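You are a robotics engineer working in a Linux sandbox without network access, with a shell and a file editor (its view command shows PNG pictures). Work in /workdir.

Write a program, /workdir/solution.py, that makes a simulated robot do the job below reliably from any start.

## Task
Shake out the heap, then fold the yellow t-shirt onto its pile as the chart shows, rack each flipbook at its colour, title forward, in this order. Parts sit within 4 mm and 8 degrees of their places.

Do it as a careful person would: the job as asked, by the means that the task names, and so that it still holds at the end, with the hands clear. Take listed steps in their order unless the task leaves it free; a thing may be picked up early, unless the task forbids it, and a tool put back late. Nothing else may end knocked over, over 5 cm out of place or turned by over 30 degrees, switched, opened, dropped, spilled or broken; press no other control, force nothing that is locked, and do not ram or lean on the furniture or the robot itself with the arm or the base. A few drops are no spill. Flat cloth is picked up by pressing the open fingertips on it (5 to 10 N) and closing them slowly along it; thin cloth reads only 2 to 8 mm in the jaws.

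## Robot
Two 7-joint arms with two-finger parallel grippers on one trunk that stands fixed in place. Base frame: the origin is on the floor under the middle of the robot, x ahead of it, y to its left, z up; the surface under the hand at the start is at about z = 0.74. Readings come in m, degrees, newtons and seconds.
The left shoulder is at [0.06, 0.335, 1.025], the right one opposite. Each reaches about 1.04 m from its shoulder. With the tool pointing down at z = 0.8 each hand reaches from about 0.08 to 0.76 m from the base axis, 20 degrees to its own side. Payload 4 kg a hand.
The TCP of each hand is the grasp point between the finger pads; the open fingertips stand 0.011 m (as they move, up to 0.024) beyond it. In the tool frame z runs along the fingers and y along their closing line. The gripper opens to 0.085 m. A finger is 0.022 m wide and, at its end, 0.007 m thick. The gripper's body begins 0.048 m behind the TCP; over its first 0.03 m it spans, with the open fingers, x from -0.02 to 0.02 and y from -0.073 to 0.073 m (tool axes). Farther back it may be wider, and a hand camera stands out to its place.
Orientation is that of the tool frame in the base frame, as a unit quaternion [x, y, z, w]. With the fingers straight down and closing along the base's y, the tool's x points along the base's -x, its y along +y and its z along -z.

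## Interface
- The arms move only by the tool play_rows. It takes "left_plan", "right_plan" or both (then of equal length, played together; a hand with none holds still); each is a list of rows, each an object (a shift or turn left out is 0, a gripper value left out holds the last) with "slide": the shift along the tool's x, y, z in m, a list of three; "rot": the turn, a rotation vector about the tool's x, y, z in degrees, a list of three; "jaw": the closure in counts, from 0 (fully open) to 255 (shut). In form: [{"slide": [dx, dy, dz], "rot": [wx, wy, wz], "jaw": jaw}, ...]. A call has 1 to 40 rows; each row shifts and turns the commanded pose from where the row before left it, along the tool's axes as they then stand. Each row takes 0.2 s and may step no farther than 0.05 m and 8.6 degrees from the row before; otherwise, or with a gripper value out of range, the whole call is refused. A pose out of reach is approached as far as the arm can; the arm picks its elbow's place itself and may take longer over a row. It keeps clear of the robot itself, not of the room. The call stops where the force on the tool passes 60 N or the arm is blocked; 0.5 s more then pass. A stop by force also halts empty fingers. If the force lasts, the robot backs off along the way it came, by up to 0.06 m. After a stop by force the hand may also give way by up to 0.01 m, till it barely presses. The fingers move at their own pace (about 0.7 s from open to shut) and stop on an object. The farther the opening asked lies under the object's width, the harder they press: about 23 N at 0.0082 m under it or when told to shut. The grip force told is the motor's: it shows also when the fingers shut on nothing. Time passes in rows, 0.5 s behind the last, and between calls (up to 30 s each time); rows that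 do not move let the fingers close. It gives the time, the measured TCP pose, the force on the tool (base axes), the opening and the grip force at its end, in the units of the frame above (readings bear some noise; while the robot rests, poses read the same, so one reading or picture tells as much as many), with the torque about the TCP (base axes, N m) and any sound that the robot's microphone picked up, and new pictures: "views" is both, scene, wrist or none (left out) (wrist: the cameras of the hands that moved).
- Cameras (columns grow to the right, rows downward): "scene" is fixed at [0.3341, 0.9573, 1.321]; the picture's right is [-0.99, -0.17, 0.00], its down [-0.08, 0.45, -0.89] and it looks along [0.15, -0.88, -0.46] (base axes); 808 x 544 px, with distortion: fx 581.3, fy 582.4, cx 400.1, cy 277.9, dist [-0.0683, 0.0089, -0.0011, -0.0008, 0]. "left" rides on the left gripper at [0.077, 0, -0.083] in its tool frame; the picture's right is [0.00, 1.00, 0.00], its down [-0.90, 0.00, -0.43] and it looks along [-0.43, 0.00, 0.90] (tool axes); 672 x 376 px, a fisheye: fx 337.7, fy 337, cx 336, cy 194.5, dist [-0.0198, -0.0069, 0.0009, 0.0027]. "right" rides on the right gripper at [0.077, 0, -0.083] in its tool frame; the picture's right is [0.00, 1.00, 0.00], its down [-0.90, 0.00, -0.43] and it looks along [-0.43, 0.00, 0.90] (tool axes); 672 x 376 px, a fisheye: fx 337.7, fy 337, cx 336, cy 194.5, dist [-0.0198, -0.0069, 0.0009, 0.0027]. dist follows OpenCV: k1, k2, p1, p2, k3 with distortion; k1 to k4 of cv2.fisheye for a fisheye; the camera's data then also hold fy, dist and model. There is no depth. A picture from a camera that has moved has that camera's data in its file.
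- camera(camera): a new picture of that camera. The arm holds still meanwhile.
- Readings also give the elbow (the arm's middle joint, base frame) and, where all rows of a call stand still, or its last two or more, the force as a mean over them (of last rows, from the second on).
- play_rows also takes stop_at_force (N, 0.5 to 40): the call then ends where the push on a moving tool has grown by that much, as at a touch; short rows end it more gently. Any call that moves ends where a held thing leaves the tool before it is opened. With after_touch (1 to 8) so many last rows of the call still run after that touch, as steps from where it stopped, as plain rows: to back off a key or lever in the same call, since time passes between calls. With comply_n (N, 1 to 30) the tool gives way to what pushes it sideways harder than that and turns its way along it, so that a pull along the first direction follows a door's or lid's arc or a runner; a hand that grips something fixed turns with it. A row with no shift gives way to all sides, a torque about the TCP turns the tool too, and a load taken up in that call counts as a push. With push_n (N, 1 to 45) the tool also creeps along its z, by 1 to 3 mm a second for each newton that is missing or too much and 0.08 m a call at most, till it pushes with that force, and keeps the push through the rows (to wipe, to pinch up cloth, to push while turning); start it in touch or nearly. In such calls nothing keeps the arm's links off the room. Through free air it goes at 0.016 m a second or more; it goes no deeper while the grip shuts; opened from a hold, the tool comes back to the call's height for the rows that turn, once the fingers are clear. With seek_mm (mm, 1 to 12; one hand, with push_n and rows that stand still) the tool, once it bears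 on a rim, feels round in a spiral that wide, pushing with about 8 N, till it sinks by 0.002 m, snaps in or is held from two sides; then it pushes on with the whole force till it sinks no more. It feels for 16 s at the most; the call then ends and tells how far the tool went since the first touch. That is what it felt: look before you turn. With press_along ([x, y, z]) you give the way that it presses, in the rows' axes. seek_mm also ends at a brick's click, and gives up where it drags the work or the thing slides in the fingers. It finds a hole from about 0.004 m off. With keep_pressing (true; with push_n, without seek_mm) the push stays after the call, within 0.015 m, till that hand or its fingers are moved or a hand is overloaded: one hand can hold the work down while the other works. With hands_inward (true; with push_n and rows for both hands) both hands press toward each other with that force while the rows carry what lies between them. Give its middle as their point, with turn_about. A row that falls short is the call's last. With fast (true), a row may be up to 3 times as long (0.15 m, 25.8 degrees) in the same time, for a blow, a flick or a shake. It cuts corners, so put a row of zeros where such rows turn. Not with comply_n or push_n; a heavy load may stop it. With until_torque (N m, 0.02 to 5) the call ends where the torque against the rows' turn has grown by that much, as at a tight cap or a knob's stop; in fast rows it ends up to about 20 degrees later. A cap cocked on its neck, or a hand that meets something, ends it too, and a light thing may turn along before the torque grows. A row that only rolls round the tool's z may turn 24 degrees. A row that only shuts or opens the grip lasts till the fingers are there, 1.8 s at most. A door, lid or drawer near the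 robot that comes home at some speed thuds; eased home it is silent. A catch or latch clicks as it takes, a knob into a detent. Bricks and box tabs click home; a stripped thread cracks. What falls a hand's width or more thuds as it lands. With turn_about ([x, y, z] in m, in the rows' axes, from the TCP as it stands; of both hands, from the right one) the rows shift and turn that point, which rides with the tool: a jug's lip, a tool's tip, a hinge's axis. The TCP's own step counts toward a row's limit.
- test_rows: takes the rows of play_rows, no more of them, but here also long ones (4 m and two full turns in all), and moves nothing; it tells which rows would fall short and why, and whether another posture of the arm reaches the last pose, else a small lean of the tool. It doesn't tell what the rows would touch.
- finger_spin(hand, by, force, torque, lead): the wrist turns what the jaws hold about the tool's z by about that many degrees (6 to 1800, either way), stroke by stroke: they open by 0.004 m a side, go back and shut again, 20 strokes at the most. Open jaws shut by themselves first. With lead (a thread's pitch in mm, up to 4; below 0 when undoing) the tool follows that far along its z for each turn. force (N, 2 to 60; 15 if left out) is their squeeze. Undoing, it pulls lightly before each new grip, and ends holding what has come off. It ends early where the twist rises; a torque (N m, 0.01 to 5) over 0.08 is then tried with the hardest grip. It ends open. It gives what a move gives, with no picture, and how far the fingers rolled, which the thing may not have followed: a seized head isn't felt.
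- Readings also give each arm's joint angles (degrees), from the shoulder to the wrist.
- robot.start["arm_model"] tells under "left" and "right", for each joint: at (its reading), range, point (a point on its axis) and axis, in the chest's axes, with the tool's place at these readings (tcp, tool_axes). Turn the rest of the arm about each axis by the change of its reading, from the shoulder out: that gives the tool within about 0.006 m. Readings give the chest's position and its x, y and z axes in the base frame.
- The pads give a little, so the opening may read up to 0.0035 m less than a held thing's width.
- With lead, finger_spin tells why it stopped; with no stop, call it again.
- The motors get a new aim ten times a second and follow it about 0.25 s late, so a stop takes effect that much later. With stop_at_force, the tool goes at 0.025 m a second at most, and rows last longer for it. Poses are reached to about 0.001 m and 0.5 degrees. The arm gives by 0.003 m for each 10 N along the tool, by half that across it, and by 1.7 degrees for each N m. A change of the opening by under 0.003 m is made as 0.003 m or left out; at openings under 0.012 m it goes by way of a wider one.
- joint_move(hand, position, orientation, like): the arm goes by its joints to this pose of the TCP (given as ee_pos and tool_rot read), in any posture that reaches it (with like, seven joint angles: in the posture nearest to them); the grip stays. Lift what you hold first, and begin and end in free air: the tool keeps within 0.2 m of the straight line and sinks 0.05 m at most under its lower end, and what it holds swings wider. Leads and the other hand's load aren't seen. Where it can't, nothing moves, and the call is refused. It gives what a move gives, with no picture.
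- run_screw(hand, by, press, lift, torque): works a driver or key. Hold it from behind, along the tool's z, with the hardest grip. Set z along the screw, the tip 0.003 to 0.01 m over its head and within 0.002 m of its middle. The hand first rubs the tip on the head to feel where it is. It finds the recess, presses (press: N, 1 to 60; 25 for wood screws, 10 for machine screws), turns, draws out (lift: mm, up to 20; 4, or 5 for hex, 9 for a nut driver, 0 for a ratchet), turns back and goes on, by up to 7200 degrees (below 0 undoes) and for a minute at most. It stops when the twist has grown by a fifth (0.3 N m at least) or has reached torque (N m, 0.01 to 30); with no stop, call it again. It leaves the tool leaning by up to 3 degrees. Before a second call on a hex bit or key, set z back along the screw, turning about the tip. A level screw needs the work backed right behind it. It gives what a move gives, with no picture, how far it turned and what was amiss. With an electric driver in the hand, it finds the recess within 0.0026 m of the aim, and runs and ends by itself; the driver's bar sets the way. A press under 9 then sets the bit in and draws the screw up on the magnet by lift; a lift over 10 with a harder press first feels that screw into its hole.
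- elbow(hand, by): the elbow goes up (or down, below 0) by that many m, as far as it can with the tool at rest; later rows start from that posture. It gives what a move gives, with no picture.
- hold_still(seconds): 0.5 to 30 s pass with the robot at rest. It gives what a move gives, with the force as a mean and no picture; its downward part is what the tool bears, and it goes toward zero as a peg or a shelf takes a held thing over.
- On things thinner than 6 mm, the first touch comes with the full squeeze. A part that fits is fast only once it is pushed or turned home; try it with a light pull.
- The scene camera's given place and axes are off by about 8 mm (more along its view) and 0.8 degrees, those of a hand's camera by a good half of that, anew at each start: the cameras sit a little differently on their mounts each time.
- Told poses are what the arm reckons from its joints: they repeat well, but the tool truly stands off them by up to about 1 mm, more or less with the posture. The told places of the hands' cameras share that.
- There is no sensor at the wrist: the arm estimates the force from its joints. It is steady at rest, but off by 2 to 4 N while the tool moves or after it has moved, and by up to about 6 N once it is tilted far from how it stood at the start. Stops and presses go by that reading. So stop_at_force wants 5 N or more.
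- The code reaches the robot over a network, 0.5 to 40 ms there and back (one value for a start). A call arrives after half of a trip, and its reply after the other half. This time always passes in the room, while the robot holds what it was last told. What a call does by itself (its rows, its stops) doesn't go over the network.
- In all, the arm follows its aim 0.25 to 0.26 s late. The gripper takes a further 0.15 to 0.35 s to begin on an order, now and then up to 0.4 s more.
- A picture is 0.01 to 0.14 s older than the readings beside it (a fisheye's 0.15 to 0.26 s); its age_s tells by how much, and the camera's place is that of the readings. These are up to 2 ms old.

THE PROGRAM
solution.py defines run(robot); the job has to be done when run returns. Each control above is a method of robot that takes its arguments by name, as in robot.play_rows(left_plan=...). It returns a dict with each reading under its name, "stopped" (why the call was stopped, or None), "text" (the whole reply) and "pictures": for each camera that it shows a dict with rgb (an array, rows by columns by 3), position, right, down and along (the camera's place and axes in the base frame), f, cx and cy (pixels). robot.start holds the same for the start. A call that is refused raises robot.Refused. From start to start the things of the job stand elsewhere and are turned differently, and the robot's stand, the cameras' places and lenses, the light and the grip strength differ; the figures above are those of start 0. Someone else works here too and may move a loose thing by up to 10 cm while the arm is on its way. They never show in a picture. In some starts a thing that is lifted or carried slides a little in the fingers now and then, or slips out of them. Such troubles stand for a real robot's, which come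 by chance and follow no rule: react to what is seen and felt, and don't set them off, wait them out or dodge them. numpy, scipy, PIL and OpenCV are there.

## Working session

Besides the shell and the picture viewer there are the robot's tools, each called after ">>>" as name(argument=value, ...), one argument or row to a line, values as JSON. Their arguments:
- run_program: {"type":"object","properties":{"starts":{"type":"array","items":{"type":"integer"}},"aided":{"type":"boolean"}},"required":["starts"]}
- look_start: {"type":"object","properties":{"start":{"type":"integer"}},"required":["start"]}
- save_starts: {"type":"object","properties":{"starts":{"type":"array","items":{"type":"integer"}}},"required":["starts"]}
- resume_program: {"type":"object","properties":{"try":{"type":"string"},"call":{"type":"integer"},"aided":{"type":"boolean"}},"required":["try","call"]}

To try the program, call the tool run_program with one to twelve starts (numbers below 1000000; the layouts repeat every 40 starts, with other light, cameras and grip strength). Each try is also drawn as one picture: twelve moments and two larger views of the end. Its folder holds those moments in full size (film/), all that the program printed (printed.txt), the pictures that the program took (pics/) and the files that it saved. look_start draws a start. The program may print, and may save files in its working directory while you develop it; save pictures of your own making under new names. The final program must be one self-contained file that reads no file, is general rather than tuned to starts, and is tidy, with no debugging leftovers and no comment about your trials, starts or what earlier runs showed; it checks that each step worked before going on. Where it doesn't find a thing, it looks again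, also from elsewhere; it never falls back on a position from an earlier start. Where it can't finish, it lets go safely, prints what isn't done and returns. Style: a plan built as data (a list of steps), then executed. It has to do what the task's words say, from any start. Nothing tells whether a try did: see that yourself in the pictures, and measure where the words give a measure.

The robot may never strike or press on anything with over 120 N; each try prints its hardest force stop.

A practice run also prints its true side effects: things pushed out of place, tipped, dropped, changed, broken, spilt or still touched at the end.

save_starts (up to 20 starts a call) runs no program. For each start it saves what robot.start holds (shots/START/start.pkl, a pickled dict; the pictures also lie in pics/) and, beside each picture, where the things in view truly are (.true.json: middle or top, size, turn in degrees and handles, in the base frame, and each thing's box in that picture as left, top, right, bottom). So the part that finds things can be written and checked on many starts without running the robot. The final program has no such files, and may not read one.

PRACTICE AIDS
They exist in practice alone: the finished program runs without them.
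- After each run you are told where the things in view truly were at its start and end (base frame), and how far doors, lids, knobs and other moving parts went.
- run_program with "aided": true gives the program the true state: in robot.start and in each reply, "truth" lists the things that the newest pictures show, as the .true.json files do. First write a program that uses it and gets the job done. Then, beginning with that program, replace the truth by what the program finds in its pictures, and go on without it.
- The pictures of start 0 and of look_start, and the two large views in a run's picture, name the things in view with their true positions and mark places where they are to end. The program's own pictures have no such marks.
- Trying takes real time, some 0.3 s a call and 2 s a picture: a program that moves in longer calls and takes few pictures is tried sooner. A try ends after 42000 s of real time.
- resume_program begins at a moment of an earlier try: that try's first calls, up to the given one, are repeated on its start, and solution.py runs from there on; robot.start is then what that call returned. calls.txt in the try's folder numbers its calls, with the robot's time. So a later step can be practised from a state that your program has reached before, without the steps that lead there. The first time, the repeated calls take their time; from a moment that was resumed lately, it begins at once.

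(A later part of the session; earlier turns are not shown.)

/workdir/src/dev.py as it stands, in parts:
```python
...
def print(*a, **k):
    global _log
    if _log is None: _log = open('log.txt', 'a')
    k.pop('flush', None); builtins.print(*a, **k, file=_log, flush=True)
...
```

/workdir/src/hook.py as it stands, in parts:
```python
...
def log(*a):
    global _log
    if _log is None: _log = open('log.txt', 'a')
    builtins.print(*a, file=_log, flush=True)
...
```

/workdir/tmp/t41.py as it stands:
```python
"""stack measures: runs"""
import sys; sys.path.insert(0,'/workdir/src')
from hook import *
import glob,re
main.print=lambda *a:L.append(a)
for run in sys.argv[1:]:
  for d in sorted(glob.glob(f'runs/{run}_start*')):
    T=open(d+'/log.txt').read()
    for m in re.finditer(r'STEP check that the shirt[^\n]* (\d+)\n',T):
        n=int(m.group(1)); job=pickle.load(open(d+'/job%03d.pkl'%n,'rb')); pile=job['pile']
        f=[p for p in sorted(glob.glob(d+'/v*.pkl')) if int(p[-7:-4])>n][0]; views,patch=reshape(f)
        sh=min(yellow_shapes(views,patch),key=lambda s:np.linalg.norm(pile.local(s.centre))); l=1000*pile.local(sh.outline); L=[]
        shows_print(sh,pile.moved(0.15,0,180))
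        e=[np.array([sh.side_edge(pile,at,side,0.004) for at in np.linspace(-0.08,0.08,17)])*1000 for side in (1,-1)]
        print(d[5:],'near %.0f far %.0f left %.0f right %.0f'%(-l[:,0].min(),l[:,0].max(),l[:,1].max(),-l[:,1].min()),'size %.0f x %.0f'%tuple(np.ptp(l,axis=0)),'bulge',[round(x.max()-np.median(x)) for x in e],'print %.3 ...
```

>>> run_program(
  starts=[124,130,132,138,144,148,149,152,156,158,159,178],
  aided=true,
)

```text
start 124: the program ran to its end; ended at 940 s after 521 calls; force stops 0; side effects: none; picture: runs/037_start124/film.png
truly, at the start (base frame, m): yellow t-shirt middle [0.754, -0.478, 0.774], its own corners (two of the hem, then the upper outer ends) [[0.823, -0.477, 0.742], [0.767, -0.477, 0.741], [0.725, -0.385, 0.741], [0.814, -0.559, 0.745]], the middle of its top edge [0.662, -0.474, 0.742], 21% lying open; pocket flipbook middle [0.365, 0.163, 0.801], turned -90.0 degrees; pocket flipbook middle [0.42, 0.247, 0.801], turned -90.0 degrees; pocket flipbook middle [0.31, 0.163, 0.801], turned -90.0 degrees; pocket flipbook middle [0.42, 0.163, 0.801], turned -90.0 degrees; pocket flipbook middle [0.31, 0.247, 0.801], turned -90.0 degrees; pocket flipbook middle [0.365, 0.247, 0.801], turned -90.0 degrees; sales rack middle [0.533, 0.205, 0.781], turned -90.0 degrees; sales rack board middle [0.445, 0.205, 0.75], turned -90.0 degrees
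truly, at the end (base frame, m): yellow t-shirt middle [0.424, -0.512, 0.804], its own corners (two of the hem, then the upper outer ends) [[0.508, -0.486, 0.81], [0.498, -0.561, 0.803], [0.445, -0.533, 0.805], [0.474, -0.461, 0.804]], the middle of its top edge [0.538, -0.511, 0.79], 27% lying open; pocket flipbook middle [0.498, 0.244, 0.809], turned -90.0 degrees; pocket flipbook middle [0.498, 0.168, 0.809], turned -90.0 degrees; pocket flipbook middle [0.542, 0.243, 0.829], turned -90.0 degrees; pocket flipbook middle [0.542, 0.167, 0.829], turned -90.0 degrees; pocket flipbook middle [0.585, 0.244, 0.849], turned -90.0 degrees; pocket flipbook middle [0.586, 0.167, 0.849], turned -90.0 degrees; sales rack middle [0.533, 0.205, 0.781], turned -90.0 degrees; folded yellow t-shirt middle [0.423, -0.514, 0.78], turned -90.0 degrees; sales rack board middle [0.445, 0.205, 0.75], turned -90.0 degrees; folded yellow t-shirt middle [0.433, -0.511, 0.759], turned -93.0 degrees; shirt pile board middle [0.428, -0.51, 0.744], turned -91.0 degrees

start 130: the program ran to its end; ended at 1682 s after 1009 calls; force stops 0; side effects: none; picture: runs/037_start130/film.png
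truly, at the start (base frame, m): yellow t-shirt middle [0.786, -0.367, 0.774], its own corners (two of the hem, then the upper outer ends) [[0.854, -0.354, 0.742], [0.799, -0.364, 0.741], [0.741, -0.28, 0.741], [0.86, -0.436, 0.745]], the middle of its top edge [0.696, -0.379, 0.742], 21% lying open; pocket flipbook middle [0.415, 0.263, 0.801], turned -90.0 degrees; pocket flipbook middle [0.47, 0.347, 0.801], turned -90.0 degrees; pocket flipbook middle [0.36, 0.263, 0.801], turned -90.0 degrees; pocket flipbook middle [0.47, 0.263, 0.801], turned -90.0 degrees; pocket flipbook middle [0.36, 0.347, 0.801], turned -90.0 degrees; pocket flipbook middle [0.415, 0.347, 0.801], turned -90.0 degrees; sales rack board middle [0.495, 0.305, 0.75], turned -90.0 degrees; sales rack middle [0.583, 0.305, 0.781], turned -90.0 degrees
truly, at the end (base frame, m): yellow t-shirt middle [0.451, -0.044, 0.761], its own corners (two of the hem, then the upper outer ends) [[0.439, 0.134, 0.742], [0.401, 0.136, 0.749], [0.488, -0.042, 0.773], [0.557, -0.1, 0.748]], the middle of its top edge [0.4, -0.244, 0.745], 28% lying open; pocket flipbook middle [0.547, 0.343, 0.809], turned -90.0 degrees; pocket flipbook middle [0.547, 0.268, 0.809], turned -90.0 degrees; pocket flipbook middle [0.59, 0.344, 0.829], turned -90.0 degrees; pocket flipbook middle [0.59, 0.266, 0.829], turned -90.0 degrees; pocket flipbook middle [0.635, 0.343, 0.849], turned -89.0 degrees; pocket flipbook middle [0.635, 0.267, 0.849], turned -90.0 degrees; sales rack middle [0.583, 0.305, 0.781], turned -90.0 degrees; sales rack board middle [0.495, 0.305, 0.75], turned -90.0 degrees; folded yellow t-shirt middle [0.498, -0.461, 0.78], turned -86.0 degrees; folded yellow t-shirt middle [0.51, -0.454, 0.759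], turned -88.0 degrees; shirt pile board middle [0.502, -0.455, 0.744], turned -87.0 degrees

start 132: the program ran to its end; ended at 1245 s after 691 calls; force stops 0; side effects: none; picture: runs/037_start132/film.png
truly, at the start (base frame, m): yellow t-shirt middle [0.775, -0.267, 0.774], its own corners (two of the hem, then the upper outer ends) [[0.844, -0.264, 0.742], [0.788, -0.265, 0.741], [0.743, -0.174, 0.741], [0.837, -0.346, 0.745]], the middle of its top edge [0.683, -0.265, 0.742], 21% lying open; pocket flipbook middle [0.365, 0.313, 0.801], turned -90.0 degrees; pocket flipbook middle [0.42, 0.397, 0.801], turned -90.0 degrees; pocket flipbook middle [0.31, 0.313, 0.801], turned -90.0 degrees; pocket flipbook middle [0.42, 0.313, 0.801], turned -90.0 degrees; pocket flipbook middle [0.31, 0.397, 0.801], turned -90.0 degrees; pocket flipbook middle [0.365, 0.397, 0.801], turned -90.0 degrees; sales rack middle [0.533, 0.355, 0.781], turned -90.0 degrees; sales rack board middle [0.445, 0.355, 0.75], turned -90.0 degrees; folded yellow t-shirt middle [0.412, -0.326, 0.78], turned -84.0 degrees; folded yellow t-shirt middle [0.423, -0.318, 0.759], turned -86.0 degrees; shirt pile board middle [0.416, -0.321, 0.744], turned -85.0 degrees
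truly, at the end (base frame, m): yellow t-shirt middle [0.403, -0.325, 0.805], its own corners (two of the hem, then the upper outer ends) [[0.484, -0.287, 0.793], [0.49, -0.305, 0.797], [0.407, -0.375, 0.798], [0.443, -0.256, 0.805]], the middle of its top edge [0.515, -0.341, 0.793], 27% lying open; pocket flipbook middle [0.498, 0.394, 0.809], turned -90.0 degrees; pocket flipbook middle [0.497, 0.318, 0.809], turned -90.0 degrees; pocket flipbook middle [0.542, 0.393, 0.829], turned -90.0 degrees; pocket flipbook middle [0.541, 0.318, 0.829], turned -90.0 degrees; pocket flipbook middle [0.585, 0.393, 0.849], turned -90.0 degrees; pocket flipbook middle [0.585, 0.316, 0.849], turned -90.0 degrees; sales rack middle [0.533, 0.355, 0.781], turned -90.0 degrees; folded yellow t-shirt middle [0.412, -0.326, 0.78], turned -84.0 degrees; sales rack board middle [0.445, 0.355, 0.75], turned -90.0 degrees; folded yellow t-shirt middle [0.423, -0.318, 0.759], turned -86.0 degrees; shirt pile board middle [0.416, -0.321, 0.744], turned -85.0 degrees

start 138: the program ran to its end; ended at 1403 s after 814 calls; force stops 0; side effects: none; picture: runs/037_start138/film.png
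truly, at the start (base frame, m): yellow t-shirt middle [0.791, -0.638, 0.774], its own corners (two of the hem, then the upper outer ends) [[0.858, -0.656, 0.742], [0.804, -0.641, 0.741], [0.788, -0.54, 0.741], [0.828, -0.732, 0.745]], the middle of its top edge [0.704, -0.61, 0.742], 21% lying open; pocket flipbook middle [0.415, -0.037, 0.801], turned -90.0 degrees; pocket flipbook middle [0.47, 0.047, 0.801], turned -90.0 degrees; pocket flipbook middle [0.36, -0.037, 0.801], turned -90.0 degrees; pocket flipbook middle [0.47, -0.037, 0.801], turned -90.0 degrees; pocket flipbook middle [0.36, 0.047, 0.801], turned -90.0 degrees; pocket flipbook middle [0.415, 0.047, 0.801], turned -90.0 degrees; sales rack board middle [0.495, 0.005, 0.75], turned -90.0 degrees; sales rack middle [0.583, 0.005, 0.781], turned -90.0 degrees; folded yellow t-shirt middle [0.484, -0.701, 0.78], turned -99.0 degrees; folded yellow t-shirt middle [0.493, -0.704, 0.759], turned -102.0 degrees; shirt pile board middle [0.489, -0.697, 0.744], turned -101.0 degrees
truly, at the end (base frame, m): yellow t-shirt middle [0.465, -0.712, 0.806], its own corners (two of the hem, then the upper outer ends) [[0.551, -0.683, 0.792], [0.527, -0.756, 0.792], [0.548, -0.754, 0.791], [0.45, -0.689, 0.804]], the middle of its top edge [0.563, -0.716, 0.796], 24% lying open; pocket flipbook middle [0.547, 0.044, 0.809], turned -90.0 degrees; pocket flipbook middle [0.547, -0.033, 0.809], turned -90.0 degrees; pocket flipbook middle [0.591, 0.044, 0.829], turned -90.0 degrees; pocket flipbook middle [0.592, -0.033, 0.829], turned -90.0 degrees; pocket flipbook middle [0.635, 0.043, 0.849], turned -90.0 degrees; pocket flipbook middle [0.635, -0.032, 0.849], turned -90.0 degrees; sales rack middle [0.583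, 0.005, 0.781], turned -90.0 degrees; folded yellow t-shirt middle [0.474, -0.711, 0.78], turned -96.0 degrees; sales rack board middle [0.495, 0.005, 0.75], turned -90.0 degrees; folded yellow t-shirt middle [0.484, -0.714, 0.759], turned -99.0 degrees; shirt pile board middle [0.479, -0.706, 0.744], turned -97.0 degrees

start 144: the program ran to its end; ended at 664 s after 393 calls; force stops 0; side effects: none; picture: runs/037_start144/film.png
truly, at the start (base frame, m): yellow t-shirt middle [0.697, -0.028, 0.774], its own corners (two of the hem, then the upper outer ends) [[0.764, -0.01, 0.742], [0.71, -0.024, 0.741], [0.646, 0.056, 0.741], [0.776, -0.092, 0.745]], the middle of its top edge [0.608, -0.046, 0.742], 21% lying open; pocket flipbook middle [0.315, 0.563, 0.801], turned -90.0 degrees; pocket flipbook middle [0.37, 0.647, 0.801], turned -90.0 degrees; pocket flipbook middle [0.26, 0.563, 0.801], turned -90.0 degrees; pocket flipbook middle [0.37, 0.563, 0.801], turned -90.0 degrees; pocket flipbook middle [0.26, 0.647, 0.801], turned -90.0 degrees; pocket flipbook middle [0.315, 0.647, 0.801], turned -90.0 degrees; folded yellow t-shirt middle [0.355, -0.078, 0.78], turned -91.0 degrees; folded yellow t-shirt middle [0.365, -0.076, 0.759], turned -93.0 degrees; shirt pile board middle [0.361, -0.073, 0.744], turned -92.0 degrees; sales rack board middle [0.395, 0.605, 0.75], turned -90.0 degrees; sales rack middle [0.483, 0.605, 0.781], turned -90.0 degrees
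truly, at the end (base frame, m): yellow t-shirt middle [0.363, -0.047, 0.792], its own corners (two of the hem, then the upper outer ends) [[0.215, -0.137, 0.748], [0.419, -0.111, 0.792], [0.519, -0.096, 0.741], [0.371, -0.019, 0.794]], the middle of its top edge [0.45, 0.02, 0.763], 38% lying open; pocket flipbook middle [0.447, 0.643, 0.809], turned -90.0 degrees; pocket flipbook middle [0.447, 0.567, 0.809], turned -90.0 degrees; pocket flipbook middle [0.491, 0.642, 0.829], turned -90.0 degrees; pocket flipbook middle [0.491, 0.566, 0.829], turned -91.0 degrees; pocket flipbook middle [0.535, 0.643, 0.849], turned -90.0 degrees; pocket flipbook middle [0.535, 0.566, 0.849], turned -90.0 degrees; folded yellow t-shirt middle [0.355, -0.078, 0.78], turned -91.0 degrees; folded yellow t-shirt middle [0.365, -0.076, 0.759], turned -93.0 degrees; shirt pile board middle [0.361, -0.073, 0.744], turned -92.0 degrees; sales rack middle [0.483, 0.605, 0.781], turned -90.0 degrees; sales rack board middle [0.395, 0.605, 0.75], turned -90.0 degrees

start 148: the program ran to its end; ended at 949 s after 548 calls; force stops 0; side effects: none; picture: runs/037_start148/film.png
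truly, at the start (base frame, m): yellow t-shirt middle [0.846, -0.267, 0.774], its own corners (two of the hem, then the upper outer ends) [[0.913, -0.283, 0.742], [0.859, -0.27, 0.741], [0.84, -0.17, 0.741], [0.885, -0.361, 0.745]], the middle of its top edge [0.758, -0.241, 0.742], 21% lying open; pocket flipbook middle [0.465, 0.313, 0.801], turned -90.0 degrees; pocket flipbook middle [0.52, 0.397, 0.801], turned -90.0 degrees; pocket flipbook middle [0.41, 0.313, 0.801], turned -90.0 degrees; pocket flipbook middle [0.52, 0.313, 0.801], turned -90.0 degrees; pocket flipbook middle [0.41, 0.397, 0.801], turned -90.0 degrees; pocket flipbook middle [0.465, 0.397, 0.801], turned -90.0 degrees; folded yellow t-shirt middle [0.551, -0.296, 0.78], turned -92.0 degrees; folded yellow t-shirt middle [0.561, -0.296, 0.759], turned -95.0 degrees; shirt pile board middle [0.556, -0.292, 0.744], turned -94.0 degrees; sales rack board middle [0.545, 0.355, 0.75], turned -90.0 degrees; sales rack middle [0.633, 0.355, 0.781], turned -90.0 degrees
truly, at the end (base frame, m): yellow t-shirt middle [0.541, -0.295, 0.804], its own corners (two of the hem, then the upper outer ends) [[0.647, -0.252, 0.796], [0.628, -0.351, 0.801], [0.535, -0.344, 0.807], [0.586, -0.238, 0.807]], the middle of its top edge [0.649, -0.303, 0.792], 26% lying open; pocket flipbook middle [0.597, 0.393, 0.809], turned -90.0 degrees; pocket flipbook middle [0.597, 0.317, 0.809], turned -90.0 degrees; pocket flipbook middle [0.64, 0.394, 0.829], turned -90.0 degrees; pocket flipbook middle [0.641, 0.317, 0.829], turned -90.0 degrees; pocket flipbook middle [0.684, 0.393, 0.849], turned -90.0 degrees; pocket flipbook middle [0.685, 0.318, 0.849], turned -90.0 degrees; sales rack middle [0.633, 0.355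, 0.781], turned -90.0 degrees; folded yellow t-shirt middle [0.551, -0.296, 0.78], turned -92.0 degrees; sales rack board middle [0.545, 0.355, 0.75], turned -90.0 degrees; folded yellow t-shirt middle [0.561, -0.296, 0.759], turned -95.0 degrees; shirt pile board middle [0.556, -0.292, 0.744], turned -94.0 degrees

start 149: the program ran to its end; ended at 1664 s after 972 calls; force stops 0; side effects: none; picture: runs/037_start149/film.png
truly, at the start (base frame, m): yellow t-shirt middle [0.775, -0.456, 0.774], its own corners (two of the hem, then the upper outer ends) [[0.844, -0.446, 0.742], [0.788, -0.453, 0.741], [0.733, -0.367, 0.741], [0.846, -0.528, 0.745]], the middle of its top edge [0.684, -0.464, 0.742], 21% lying open; pocket flipbook middle [0.415, 0.163, 0.801], turned -90.0 degrees; pocket flipbook middle [0.47, 0.247, 0.801], turned -90.0 degrees; pocket flipbook middle [0.36, 0.163, 0.801], turned -90.0 degrees; pocket flipbook middle [0.47, 0.163, 0.801], turned -90.0 degrees; pocket flipbook middle [0.36, 0.247, 0.801], turned -90.0 degrees; pocket flipbook middle [0.415, 0.247, 0.801], turned -90.0 degrees; sales rack board middle [0.495, 0.205, 0.75], turned -90.0 degrees; sales rack middle [0.583, 0.205, 0.781], turned -90.0 degrees; folded yellow t-shirt middle [0.472, -0.521, 0.78], turned -81.0 degrees; folded yellow t-shirt middle [0.483, -0.509, 0.759], turned -83.0 degrees; shirt pile board middle [0.477, -0.515, 0.744], turned -82.0 degrees
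truly, at the end (base frame, m): yellow t-shirt middle [0.498, -0.156, 0.748], its own corners (two of the hem, then the upper outer ends) [[0.665, 0.006, 0.752], [0.672, -0.296, 0.744], [0.397, -0.344, 0.784], [0.428, 0.046, 0.761]], the middle of its top edge [0.5, -0.182, 0.746], 64% lying open; pocket flipbook middle [0.548, 0.244, 0.809], turned -90.0 degrees; pocket flipbook middle [0.548, 0.167, 0.809], turned -90.0 degrees; pocket flipbook middle [0.591, 0.244, 0.829], turned -90.0 degrees; pocket flipbook middle [0.591, 0.167, 0.829], turned -90.0 degrees; pocket flipbook middle [0.635, 0.244, 0.849], turned -90.0 degrees; pocket flipbook middle [0.635, 0.167, 0.849], turned -90.0 degrees; sales rack middle [0.583, 0.205, 0.781], turned -90.0 degrees; sales rack board middle [0.495, 0.205, 0.75], turned -90.0 degrees; folded yellow t-shirt middle [0.472, -0.521, 0.78], turned -81.0 degrees; folded yellow t-shirt middle [0.483, -0.509, 0.759], turned -83.0 degrees; shirt pile board middle [0.476, -0.515, 0.744], turned -82.0 degrees

start 152: the program ran to its end; ended at 1280 s after 722 calls; force stops 0; side effects: none; picture: runs/037_start152/film.png
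truly, at the start (base frame, m): yellow t-shirt middle [0.763, -0.325, 0.774], its own corners (two of the hem, then the upper outer ends) [[0.832, -0.318, 0.742], [0.776, -0.323, 0.741], [0.726, -0.234, 0.741], [0.83, -0.4, 0.745]], the middle of its top edge [0.671, -0.329, 0.742], 21% lying open; pocket flipbook middle [0.365, 0.313, 0.801], turned -90.0 degrees; pocket flipbook middle [0.42, 0.397, 0.801], turned -90.0 degrees; pocket flipbook middle [0.31, 0.313, 0.801], turned -90.0 degrees; pocket flipbook middle [0.42, 0.313, 0.801], turned -90.0 degrees; pocket flipbook middle [0.31, 0.397, 0.801], turned -90.0 degrees; pocket flipbook middle [0.365, 0.397, 0.801], turned -90.0 degrees; sales rack middle [0.533, 0.355, 0.781], turned -90.0 degrees; sales rack board middle [0.445, 0.355, 0.75], turned -90.0 degrees; folded yellow t-shirt middle [0.44, -0.372, 0.78], turned -76.0 degrees; folded yellow t-shirt middle [0.451, -0.36, 0.759], turned -79.0 degrees; shirt pile board middle [0.444, -0.366, 0.744], turned -78.0 degrees; folding chart middle [0.912, 0.051, 0.873], turned -92.0 degrees
truly, at the end (base frame, m): yellow t-shirt middle [0.428, -0.371, 0.805], its own corners (two of the hem, then the upper outer ends) [[0.512, -0.262, 0.798], [0.51, -0.371, 0.803], [0.467, -0.439, 0.796], [0.414, -0.326, 0.808]], the middle of its top edge [0.539, -0.341, 0.792], 27% lying open; pocket flipbook middle [0.497, 0.392, 0.809], turned -90.0 degrees; pocket flipbook middle [0.497, 0.318, 0.809], turned -90.0 degrees; pocket flipbook middle [0.54, 0.393, 0.829], turned -90.0 degrees; pocket flipbook middle [0.541, 0.316, 0.829], turned -90.0 degrees; pocket flipbook middle [0.585, 0.394, 0.849], turned -90.0 degrees; pocket flipbook middle [0.585, 0.317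, 0.849], turned -91.0 degrees; sales rack middle [0.533, 0.355, 0.781], turned -90.0 degrees; folded yellow t-shirt middle [0.44, -0.372, 0.78], turned -76.0 degrees; sales rack board middle [0.445, 0.355, 0.75], turned -90.0 degrees; folded yellow t-shirt middle [0.451, -0.36, 0.759], turned -79.0 degrees; shirt pile board middle [0.444, -0.366, 0.744], turned -78.0 degrees

start 156: the program ran to its end; ended at 1087 s after 634 calls; force stops 0; side effects: none; picture: runs/037_start156/film.png
truly, at the start (base frame, m): yellow t-shirt middle [0.794, -0.391, 0.774], its own corners (two of the hem, then the upper outer ends) [[0.862, -0.376, 0.742], [0.807, -0.387, 0.741], [0.747, -0.305, 0.741], [0.869, -0.458, 0.745]], the middle of its top edge [0.704, -0.404, 0.742], 21% lying open; pocket flipbook middle [0.415, 0.263, 0.801], turned -90.0 degrees; pocket flipbook middle [0.47, 0.347, 0.801], turned -90.0 degrees; pocket flipbook middle [0.36, 0.263, 0.801], turned -90.0 degrees; pocket flipbook middle [0.47, 0.263, 0.801], turned -90.0 degrees; pocket flipbook middle [0.36, 0.347, 0.801], turned -90.0 degrees; pocket flipbook middle [0.415, 0.347, 0.801], turned -90.0 degrees; sales rack board middle [0.495, 0.305, 0.75], turned -90.0 degrees; sales rack middle [0.583, 0.305, 0.781], turned -90.0 degrees; folded yellow t-shirt middle [0.472, -0.39, 0.78], turned -100.0 degrees; folded yellow t-shirt middle [0.482, -0.393, 0.759], turned -103.0 degrees; shirt pile board middle [0.478, -0.386, 0.744], turned -101.0 degrees
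truly, at the end (base frame, m): yellow t-shirt middle [0.455, -0.385, 0.805], its own corners (two of the hem, then the upper outer ends) [[0.539, -0.39, 0.804], [0.507, -0.434, 0.798], [0.463, -0.432, 0.804], [0.495, -0.325, 0.803]], the middle of its top edge [0.574, -0.409, 0.792], 27% lying open; pocket flipbook middle [0.547, 0.344, 0.809], turned -90.0 degrees; pocket flipbook middle [0.547, 0.267, 0.809], turned -90.0 degrees; pocket flipbook middle [0.591, 0.343, 0.829], turned -90.0 degrees; pocket flipbook middle [0.59, 0.266, 0.829], turned -90.0 degrees; pocket flipbook middle [0.634, 0.344, 0.849], turned -90.0 degrees; pocket flipbook middle [0.635, 0.267, 0.849], turned -91.0 degrees; sales rack middle [0.583, 0.305, 0.781], turned -90.0 degrees; folded yellow t-shirt middle [0.472, -0.39, 0.78], turned -100.0 degrees; sales rack board middle [0.495, 0.305, 0.75], turned -90.0 degrees; folded yellow t-shirt middle [0.482, -0.393, 0.759], turned -103.0 degrees; shirt pile board middle [0.478, -0.386, 0.744], turned -101.0 degrees

start 158: the program ran to its end; ended at 1101 s after 652 calls; force stops 0; side effects: none; picture: runs/037_start158/film.png
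truly, at the start (base frame, m): yellow t-shirt middle [0.787, -0.389, 0.774], its own corners (two of the hem, then the upper outer ends) [[0.855, -0.4, 0.742], [0.8, -0.39, 0.741], [0.775, -0.292, 0.741], [0.832, -0.479, 0.745]], the middle of its top edge [0.698, -0.369, 0.742], 21% lying open; pocket flipbook middle [0.415, 0.263, 0.801], turned -90.0 degrees; pocket flipbook middle [0.47, 0.347, 0.801], turned -90.0 degrees; pocket flipbook middle [0.36, 0.263, 0.801], turned -90.0 degrees; pocket flipbook middle [0.47, 0.263, 0.801], turned -90.0 degrees; pocket flipbook middle [0.36, 0.347, 0.801], turned -90.0 degrees; pocket flipbook middle [0.415, 0.347, 0.801], turned -90.0 degrees; sales rack board middle [0.495, 0.305, 0.75], turned -90.0 degrees; sales rack middle [0.583, 0.305, 0.781], turned -90.0 degrees; folded yellow t-shirt middle [0.477, -0.441, 0.78], turned -96.0 degrees; folded yellow t-shirt middle [0.487, -0.444, 0.759], turned -99.0 degrees; shirt pile board middle [0.483, -0.437, 0.744], turned -97.0 degrees
truly, at the end (base frame, m): yellow t-shirt middle [0.468, -0.439, 0.804], its own corners (two of the hem, then the upper outer ends) [[0.564, -0.421, 0.795], [0.547, -0.473, 0.8], [0.503, -0.493, 0.803], [0.5, -0.404, 0.81]], the middle of its top edge [0.58, -0.462, 0.792], 27% lying open; pocket flipbook middle [0.547, 0.343, 0.809], turned -90.0 degrees; pocket flipbook middle [0.548, 0.267, 0.809], turned -90.0 degrees; pocket flipbook middle [0.591, 0.343, 0.829], turned -90.0 degrees; pocket flipbook middle [0.592, 0.267, 0.829], turned -90.0 degrees; pocket flipbook middle [0.635, 0.343, 0.849], turned -90.0 degrees; pocket flipbook middle [0.635, 0.267, 0.849], turned -90.0 degrees; sales rack middle [0.583, 0.305, 0.781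], turned -90.0 degrees; folded yellow t-shirt middle [0.477, -0.441, 0.78], turned -96.0 degrees; sales rack board middle [0.495, 0.305, 0.75], turned -90.0 degrees; folded yellow t-shirt middle [0.487, -0.444, 0.759], turned -99.0 degrees; shirt pile board middle [0.483, -0.437, 0.744], turned -97.0 degrees

start 159: the program ran to its end; ended at 1539 s after 907 calls; force stops 0; side effects: none; picture: runs/037_start159/film.png
truly, at the start (base frame, m): yellow t-shirt middle [0.721, -0.231, 0.774], its own corners (two of the hem, then the upper outer ends) [[0.791, -0.231, 0.742], [0.735, -0.231, 0.741], [0.693, -0.137, 0.741], [0.781, -0.313, 0.745]], the middle of its top edge [0.63, -0.226, 0.742], 21% lying open; pocket flipbook middle [0.315, 0.363, 0.801], turned -90.0 degrees; pocket flipbook middle [0.37, 0.447, 0.801], turned -90.0 degrees; pocket flipbook middle [0.26, 0.363, 0.801], turned -90.0 degrees; pocket flipbook middle [0.37, 0.363, 0.801], turned -90.0 degrees; pocket flipbook middle [0.26, 0.447, 0.801], turned -90.0 degrees; pocket flipbook middle [0.315, 0.447, 0.801], turned -90.0 degrees; sales rack middle [0.483, 0.405, 0.781], turned -90.0 degrees; sales rack board middle [0.395, 0.405, 0.75], turned -90.0 degrees; folded yellow t-shirt middle [0.365, -0.252, 0.78], turned -83.0 degrees; folded yellow t-shirt middle [0.377, -0.243, 0.759], turned -86.0 degrees; shirt pile board middle [0.37, -0.247, 0.744], turned -85.0 degrees
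truly, at the end (base frame, m): yellow t-shirt middle [0.316, 0.031, 0.759], its own corners (two of the hem, then the upper outer ends) [[0.352, 0.151, 0.745], [0.372, 0.206, 0.746], [0.34, -0.09, 0.79], [0.42, -0.041, 0.745]], the middle of its top edge [0.343, -0.111, 0.749], 27% lying open; pocket flipbook middle [0.448, 0.443, 0.809], turned -90.0 degrees; pocket flipbook middle [0.448, 0.367, 0.809], turned -90.0 degrees; pocket flipbook middle [0.491, 0.442, 0.829], turned -91.0 degrees; pocket flipbook middle [0.491, 0.367, 0.829], turned -90.0 degrees; pocket flipbook middle [0.535, 0.442, 0.849], turned -90.0 degrees; pocket flipbook middle [0.535, 0.366, 0.849], turned -90.0 degrees; sales rack middle [0.483, 0.405, 0.781], turned -90.0 degrees; sales rack board middle [0.395, 0.405, 0.75], turned -90.0 degrees; folded yellow t-shirt middle [0.365, -0.252, 0.78], turned -83.0 degrees; folded yellow t-shirt middle [0.377, -0.243, 0.759], turned -86.0 degrees; shirt pile board middle [0.37, -0.247, 0.744], turned -85.0 degrees

start 178: the program ran to its end; ended at 1327 s after 799 calls; force stops 0; side effects: none; picture: runs/037_start178/film.png
truly, at the start (base frame, m): yellow t-shirt middle [0.791, -0.638, 0.774], its own corners (two of the hem, then the upper outer ends) [[0.858, -0.656, 0.742], [0.804, -0.641, 0.741], [0.788, -0.54, 0.741], [0.828, -0.732, 0.745]], the middle of its top edge [0.704, -0.61, 0.742], 21% lying open; pocket flipbook middle [0.415, -0.037, 0.801], turned -90.0 degrees; pocket flipbook middle [0.47, 0.047, 0.801], turned -90.0 degrees; pocket flipbook middle [0.36, -0.037, 0.801], turned -90.0 degrees; pocket flipbook middle [0.47, -0.037, 0.801], turned -90.0 degrees; pocket flipbook middle [0.36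, 0.047, 0.801], turned -90.0 degrees; pocket flipbook middle [0.415, 0.047, 0.801], turned -90.0 degrees; sales rack middle [0.583, 0.005, 0.781], turned -90.0 degrees; sales rack board middle [0.495, 0.005, 0.75], turned -90.0 degrees; folded yellow t-shirt middle [0.484, -0.701, 0.78], turned -99.0 degrees; folded yellow t-shirt middle [0.493, -0.704, 0.759], turned -102.0 degrees
truly, at the end (base frame, m): yellow t-shirt middle [0.426, -0.384, 0.757], its own corners (two of the hem, then the upper outer ends) [[0.382, -0.155, 0.759], [0.543, -0.317, 0.745], [0.426, -0.471, 0.764], [0.538, -0.434, 0.744]], the middle of its top edge [0.373, -0.521, 0.784], 34% lying open; pocket flipbook middle [0.548, 0.044, 0.809], turned -90.0 degrees; pocket flipbook middle [0.547, -0.033, 0.809], turned -90.0 degrees; pocket flipbook middle [0.591, 0.044, 0.829], turned -90.0 degrees; pocket flipbook middle [0.592, -0.033, 0.829], turned -90.0 degrees; pocket flipbook middle [0.635, 0.044, 0.849], turned -90.0 degrees; pocket flipbook middle [0.636, -0.033, 0.849], turned -91.0 degrees; sales rack middle [0.583, 0.005, 0.781], turned -90.0 degrees; sales rack board middle [0.495, 0.005, 0.75], turned -90.0 degrees; folded yellow t-shirt middle [0.481, -0.708, 0.78], turned -97.0 degrees; folded yellow t-shirt middle [0.491, -0.711, 0.759], turned -100.0 degrees; shirt pile board middle [0.487, -0.703, 0.744], turned -98.0 degrees
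```

```bash
cd /workdir && for d in runs/037_start*; do echo "== ${d#runs/037_start}"; python3 - "$d" <<'E'
import sys,re
t=0; out=[]
for l in open(sys.argv[1]+'/log.txt'):
    m=re.search(r' t (\d+)\.\d real',l)
    if m: t=m.group(1)
    if l.startswith('Trouble'): out.append(f"\n   [{t}] {l.split(chr(39))[1][:14]}: {l.split(': ',1)[1].strip()[:70]} |")
    elif l.startswith('lay '): out.append('L%.0f'%(1000*float(l.split()[4])))
    elif l.startswith('hem miss'): out.append('H%.0f'%(1000*float(l.split()[2])))
    elif l.startswith('stacked'): out.append(f'STACKED@{t}')
    elif l.startswith('STEP fold the left'): out.append(f'FOLD@{t}')
print(' '.join(out))
E
done; python3 tmp/t41.py 037
```

```text
== 124
H35 L8 H6 H5 FOLD@205 STACKED@380 
   [380] check that the: forced refold | L51 H20 L28 L9 H7 H5 FOLD@578 STACKED@754
== 130
H35 L9 H7 H5 FOLD@200 STACKED@375 
   [375] check that the: forced refold | 
   [392] shake the shir: the right hand got no cloth | 
   [408] shake the shir: the right hand got no cloth | L55 L47 H41 L43 L48 L55 H30 L26 L6 H6 H8 FOLD@767 STACKED@943 
   [943] check that the: the shirt sticks out over its pile | L48 H23 L22 L31 L52 H27 L30 L13 H6 H4 FOLD@1253 
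   [1339] fold the hem u: stopped in row 13 (right hand): the held thing left the tool; the comm | H45 L32 L34 L28 L52 
   [1492] shake the shir: the shirt would not lie flat | 
   [1495] shake the shir: the shirt would not lie flat | 
   [1497] shake the shir: the shirt would not lie flat | 
   [1498] shake the shir: the shirt would not lie flat |
== 132
H35 L8 H7 H3 FOLD@209 STACKED@389 
   [389] check that the: forced refold | L44 H17 L20 L35 H27 L40 H20 L36 L6 H4 H5 L25 L6 H6 H4 FOLD@878 STACKED@1059
== 138
H35 L10 H7 H5 FOLD@209 STACKED@393 
   [393] check that the: the shirt sticks out over its pile | L27 L30 
   [493] shake the shir: stopped in row 1 (left hand): the held thing left the tool; the comman | H24 L39 L22 L33 H20 L53 L43 L24 H17 L56 H22 L34 L10 L9 L12 H5 H5 FOLD@1008 STACKED@1202
== 144
H36 L10 H7 H4 FOLD@225 STACKED@407 
   [407] check that the: the shirt sticks out over its pile | 
   [423] shake the shir: the right hand got no cloth | 
   [439] shake the shir: the right hand got no cloth | 
   [454] shake the shir: the right hand got no cloth | 
   [469] shake the shir: the right hand got no cloth |
== 148
H34 L11 H7 H4 FOLD@197 STACKED@365 
   [365] check that the: forced refold | L53 H14 L24 H18 L9 H6 H5 FOLD@590 STACKED@761
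== 149
H35 L8 H6 H3 FOLD@210 
   [259] fold the right: the left hand lost the shirt | H38 L22 H16 L36 L29 L22 L6 H6 H4 H4 FOLD@555 STACKED@731 
   [731] check that the: forced refold | L55 H28 L26 L5 H6 H5 FOLD@923 STACKED@1094 
   [1094] check that the: the shirt sticks out over its pile | L41 H12 H11 H14 L38 L27 L47 L44 H22 L26 L5 
   [1471] shake the shir: the shirt would not lie flat | 
   [1474] shake the shir: the shirt would not lie flat | 
   [1475] shake the shir: the shirt would not lie flat | 
   [1477] shake the shir: the shirt would not lie flat |
== 152
H34 L10 H6 H3 FOLD@213 STACKED@390 
   [390] check that the: forced refold | L50 L46 H32 L45 L33 L25 H24 L28 L27 L49 H31 L24 L15 L16 L10 H7 H5 FOLD@921 STACKED@1095
== 156
H35 L23 L14 L8 H6 H3 FOLD@256 STACKED@418 
   [418] check that the: forced refold | L65 H24 L30 L52 L49 H27 L30 L4 H4 H4 FOLD@743 STACKED@905
== 158
H35 L9 H7 H3 FOLD@197 STACKED@363 
   [363] check that the: forced refold | L46 L28 L33 L51 H36 L54 L47 L56 H37 L26 L8 H7 H5 FOLD@753 STACKED@922
== 159
H35 L11 H7 H4 FOLD@206 
   [369] pat the middle: stopped in row 7 (right hand): the held thing left the tool; the comma | STACKED@390 
   [390] check that the: forced refold | L33 L42 H37 L38 L39 L50 L58 H32 L29 H18 L28 H19 L53 H38 L42 H24 L38 L27 H21 L36 H21 L37 H31 L31 H19 L37 L54 
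   [1335] shake the shir: the shirt would not lie flat | 
   [1338] shake the shir: the shirt would not lie flat | 
   [1340] shake the shir: the shirt would not lie flat | 
   [1341] shake the shir: the shirt would not lie flat |
== 178
H35 L23 L8 L7 H4 H4 FOLD@257 STACKED@440 
   [440] check that the: forced refold | L44 L32 L53 H34 L38 L32 L57 L58 H27 L52 L54 L57 L57 H23 L38 L52 L53 L49 H41 L31 L30 L28 
   [1134] shake the shir: the shirt would not lie flat | 
   [1136] shake the shir: the shirt would not lie flat | 
   [1138] shake the shir: the shirt would not lie flat | 
   [1139] shake the shir: the shirt would not lie flat |
037_start124 near 112 far 118 left 92 right 89 size 230 x 181 bulge [3, 1] print 0.075
037_start124 near 106 far 119 left 90 right 91 size 225 x 181 bulge [2, 4] print 0.085
037_start130 near 121 far 114 left 96 right 92 size 235 x 188 bulge [6, 2] print 0.078
037_start130 near 125 far 110 left 107 right 99 size 235 x 206 bulge [11, 5] print 0.079
037_start132 near 122 far 101 left 97 right 92 size 223 x 189 bulge [4, 8] print 0.045
037_start132 near 113 far 115 left 94 right 100 size 228 x 194 bulge [3, 4] print 0.059
037_start138 near 131 far 123 left 87 right 85 size 254 x 172 bulge [3, 1] print 0.092
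037_start138 near 111 far 112 left 86 right 100 size 223 x 186 bulge [2, 13] print 0.067
037_start144 near 134 far 150 left 135 right 84 size 284 x 219 bulge [23, 1] print 0.036
037_start148 near 116 far 115 left 98 right 85 size 231 x 183 bulge [6, 1] print 0.054
037_start148 near 115 far 107 left 93 right 88 size 222 x 181 bulge [3, 1] print 0.053
037_start149 near 121 far 117 left 100 right 94 size 238 x 194 bulge [10, 4] print 0.075
037_start149 near 109 far 127 left 101 right 85 size 236 x 186 bulge [10, 1] print 0.071
037_start152 near 111 far 112 left 103 right 104 size 223 x 207 bulge [8, 7] print 0.070
037_start152 near 110 far 117 left 99 right 87 size 227 x 186 bulge [7, 1] print 0.070
037_start156 near 116 far 109 left 92 right 96 size 225 x 188 bulge [3, 3] print 0.067
037_start156 near 118 far 111 left 92 right 93 size 229 x 185 bulge [2, 4] print 0.071
037_start158 near 111 far 116 left 91 right 94 size 227 x 185 bulge [2, 7] print 0.090
037_start158 near 111 far 115 left 89 right 89 size 226 x 178 bulge [1, 1] print 0.083
037_start159 near 117 far 101 left 87 right 90 size 218 x 177 bulge [1, 2] print 0.071
037_start178 near 114 far 112 left 92 right 88 size 226 x 180 bulge [7, 5] print 0.084
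```

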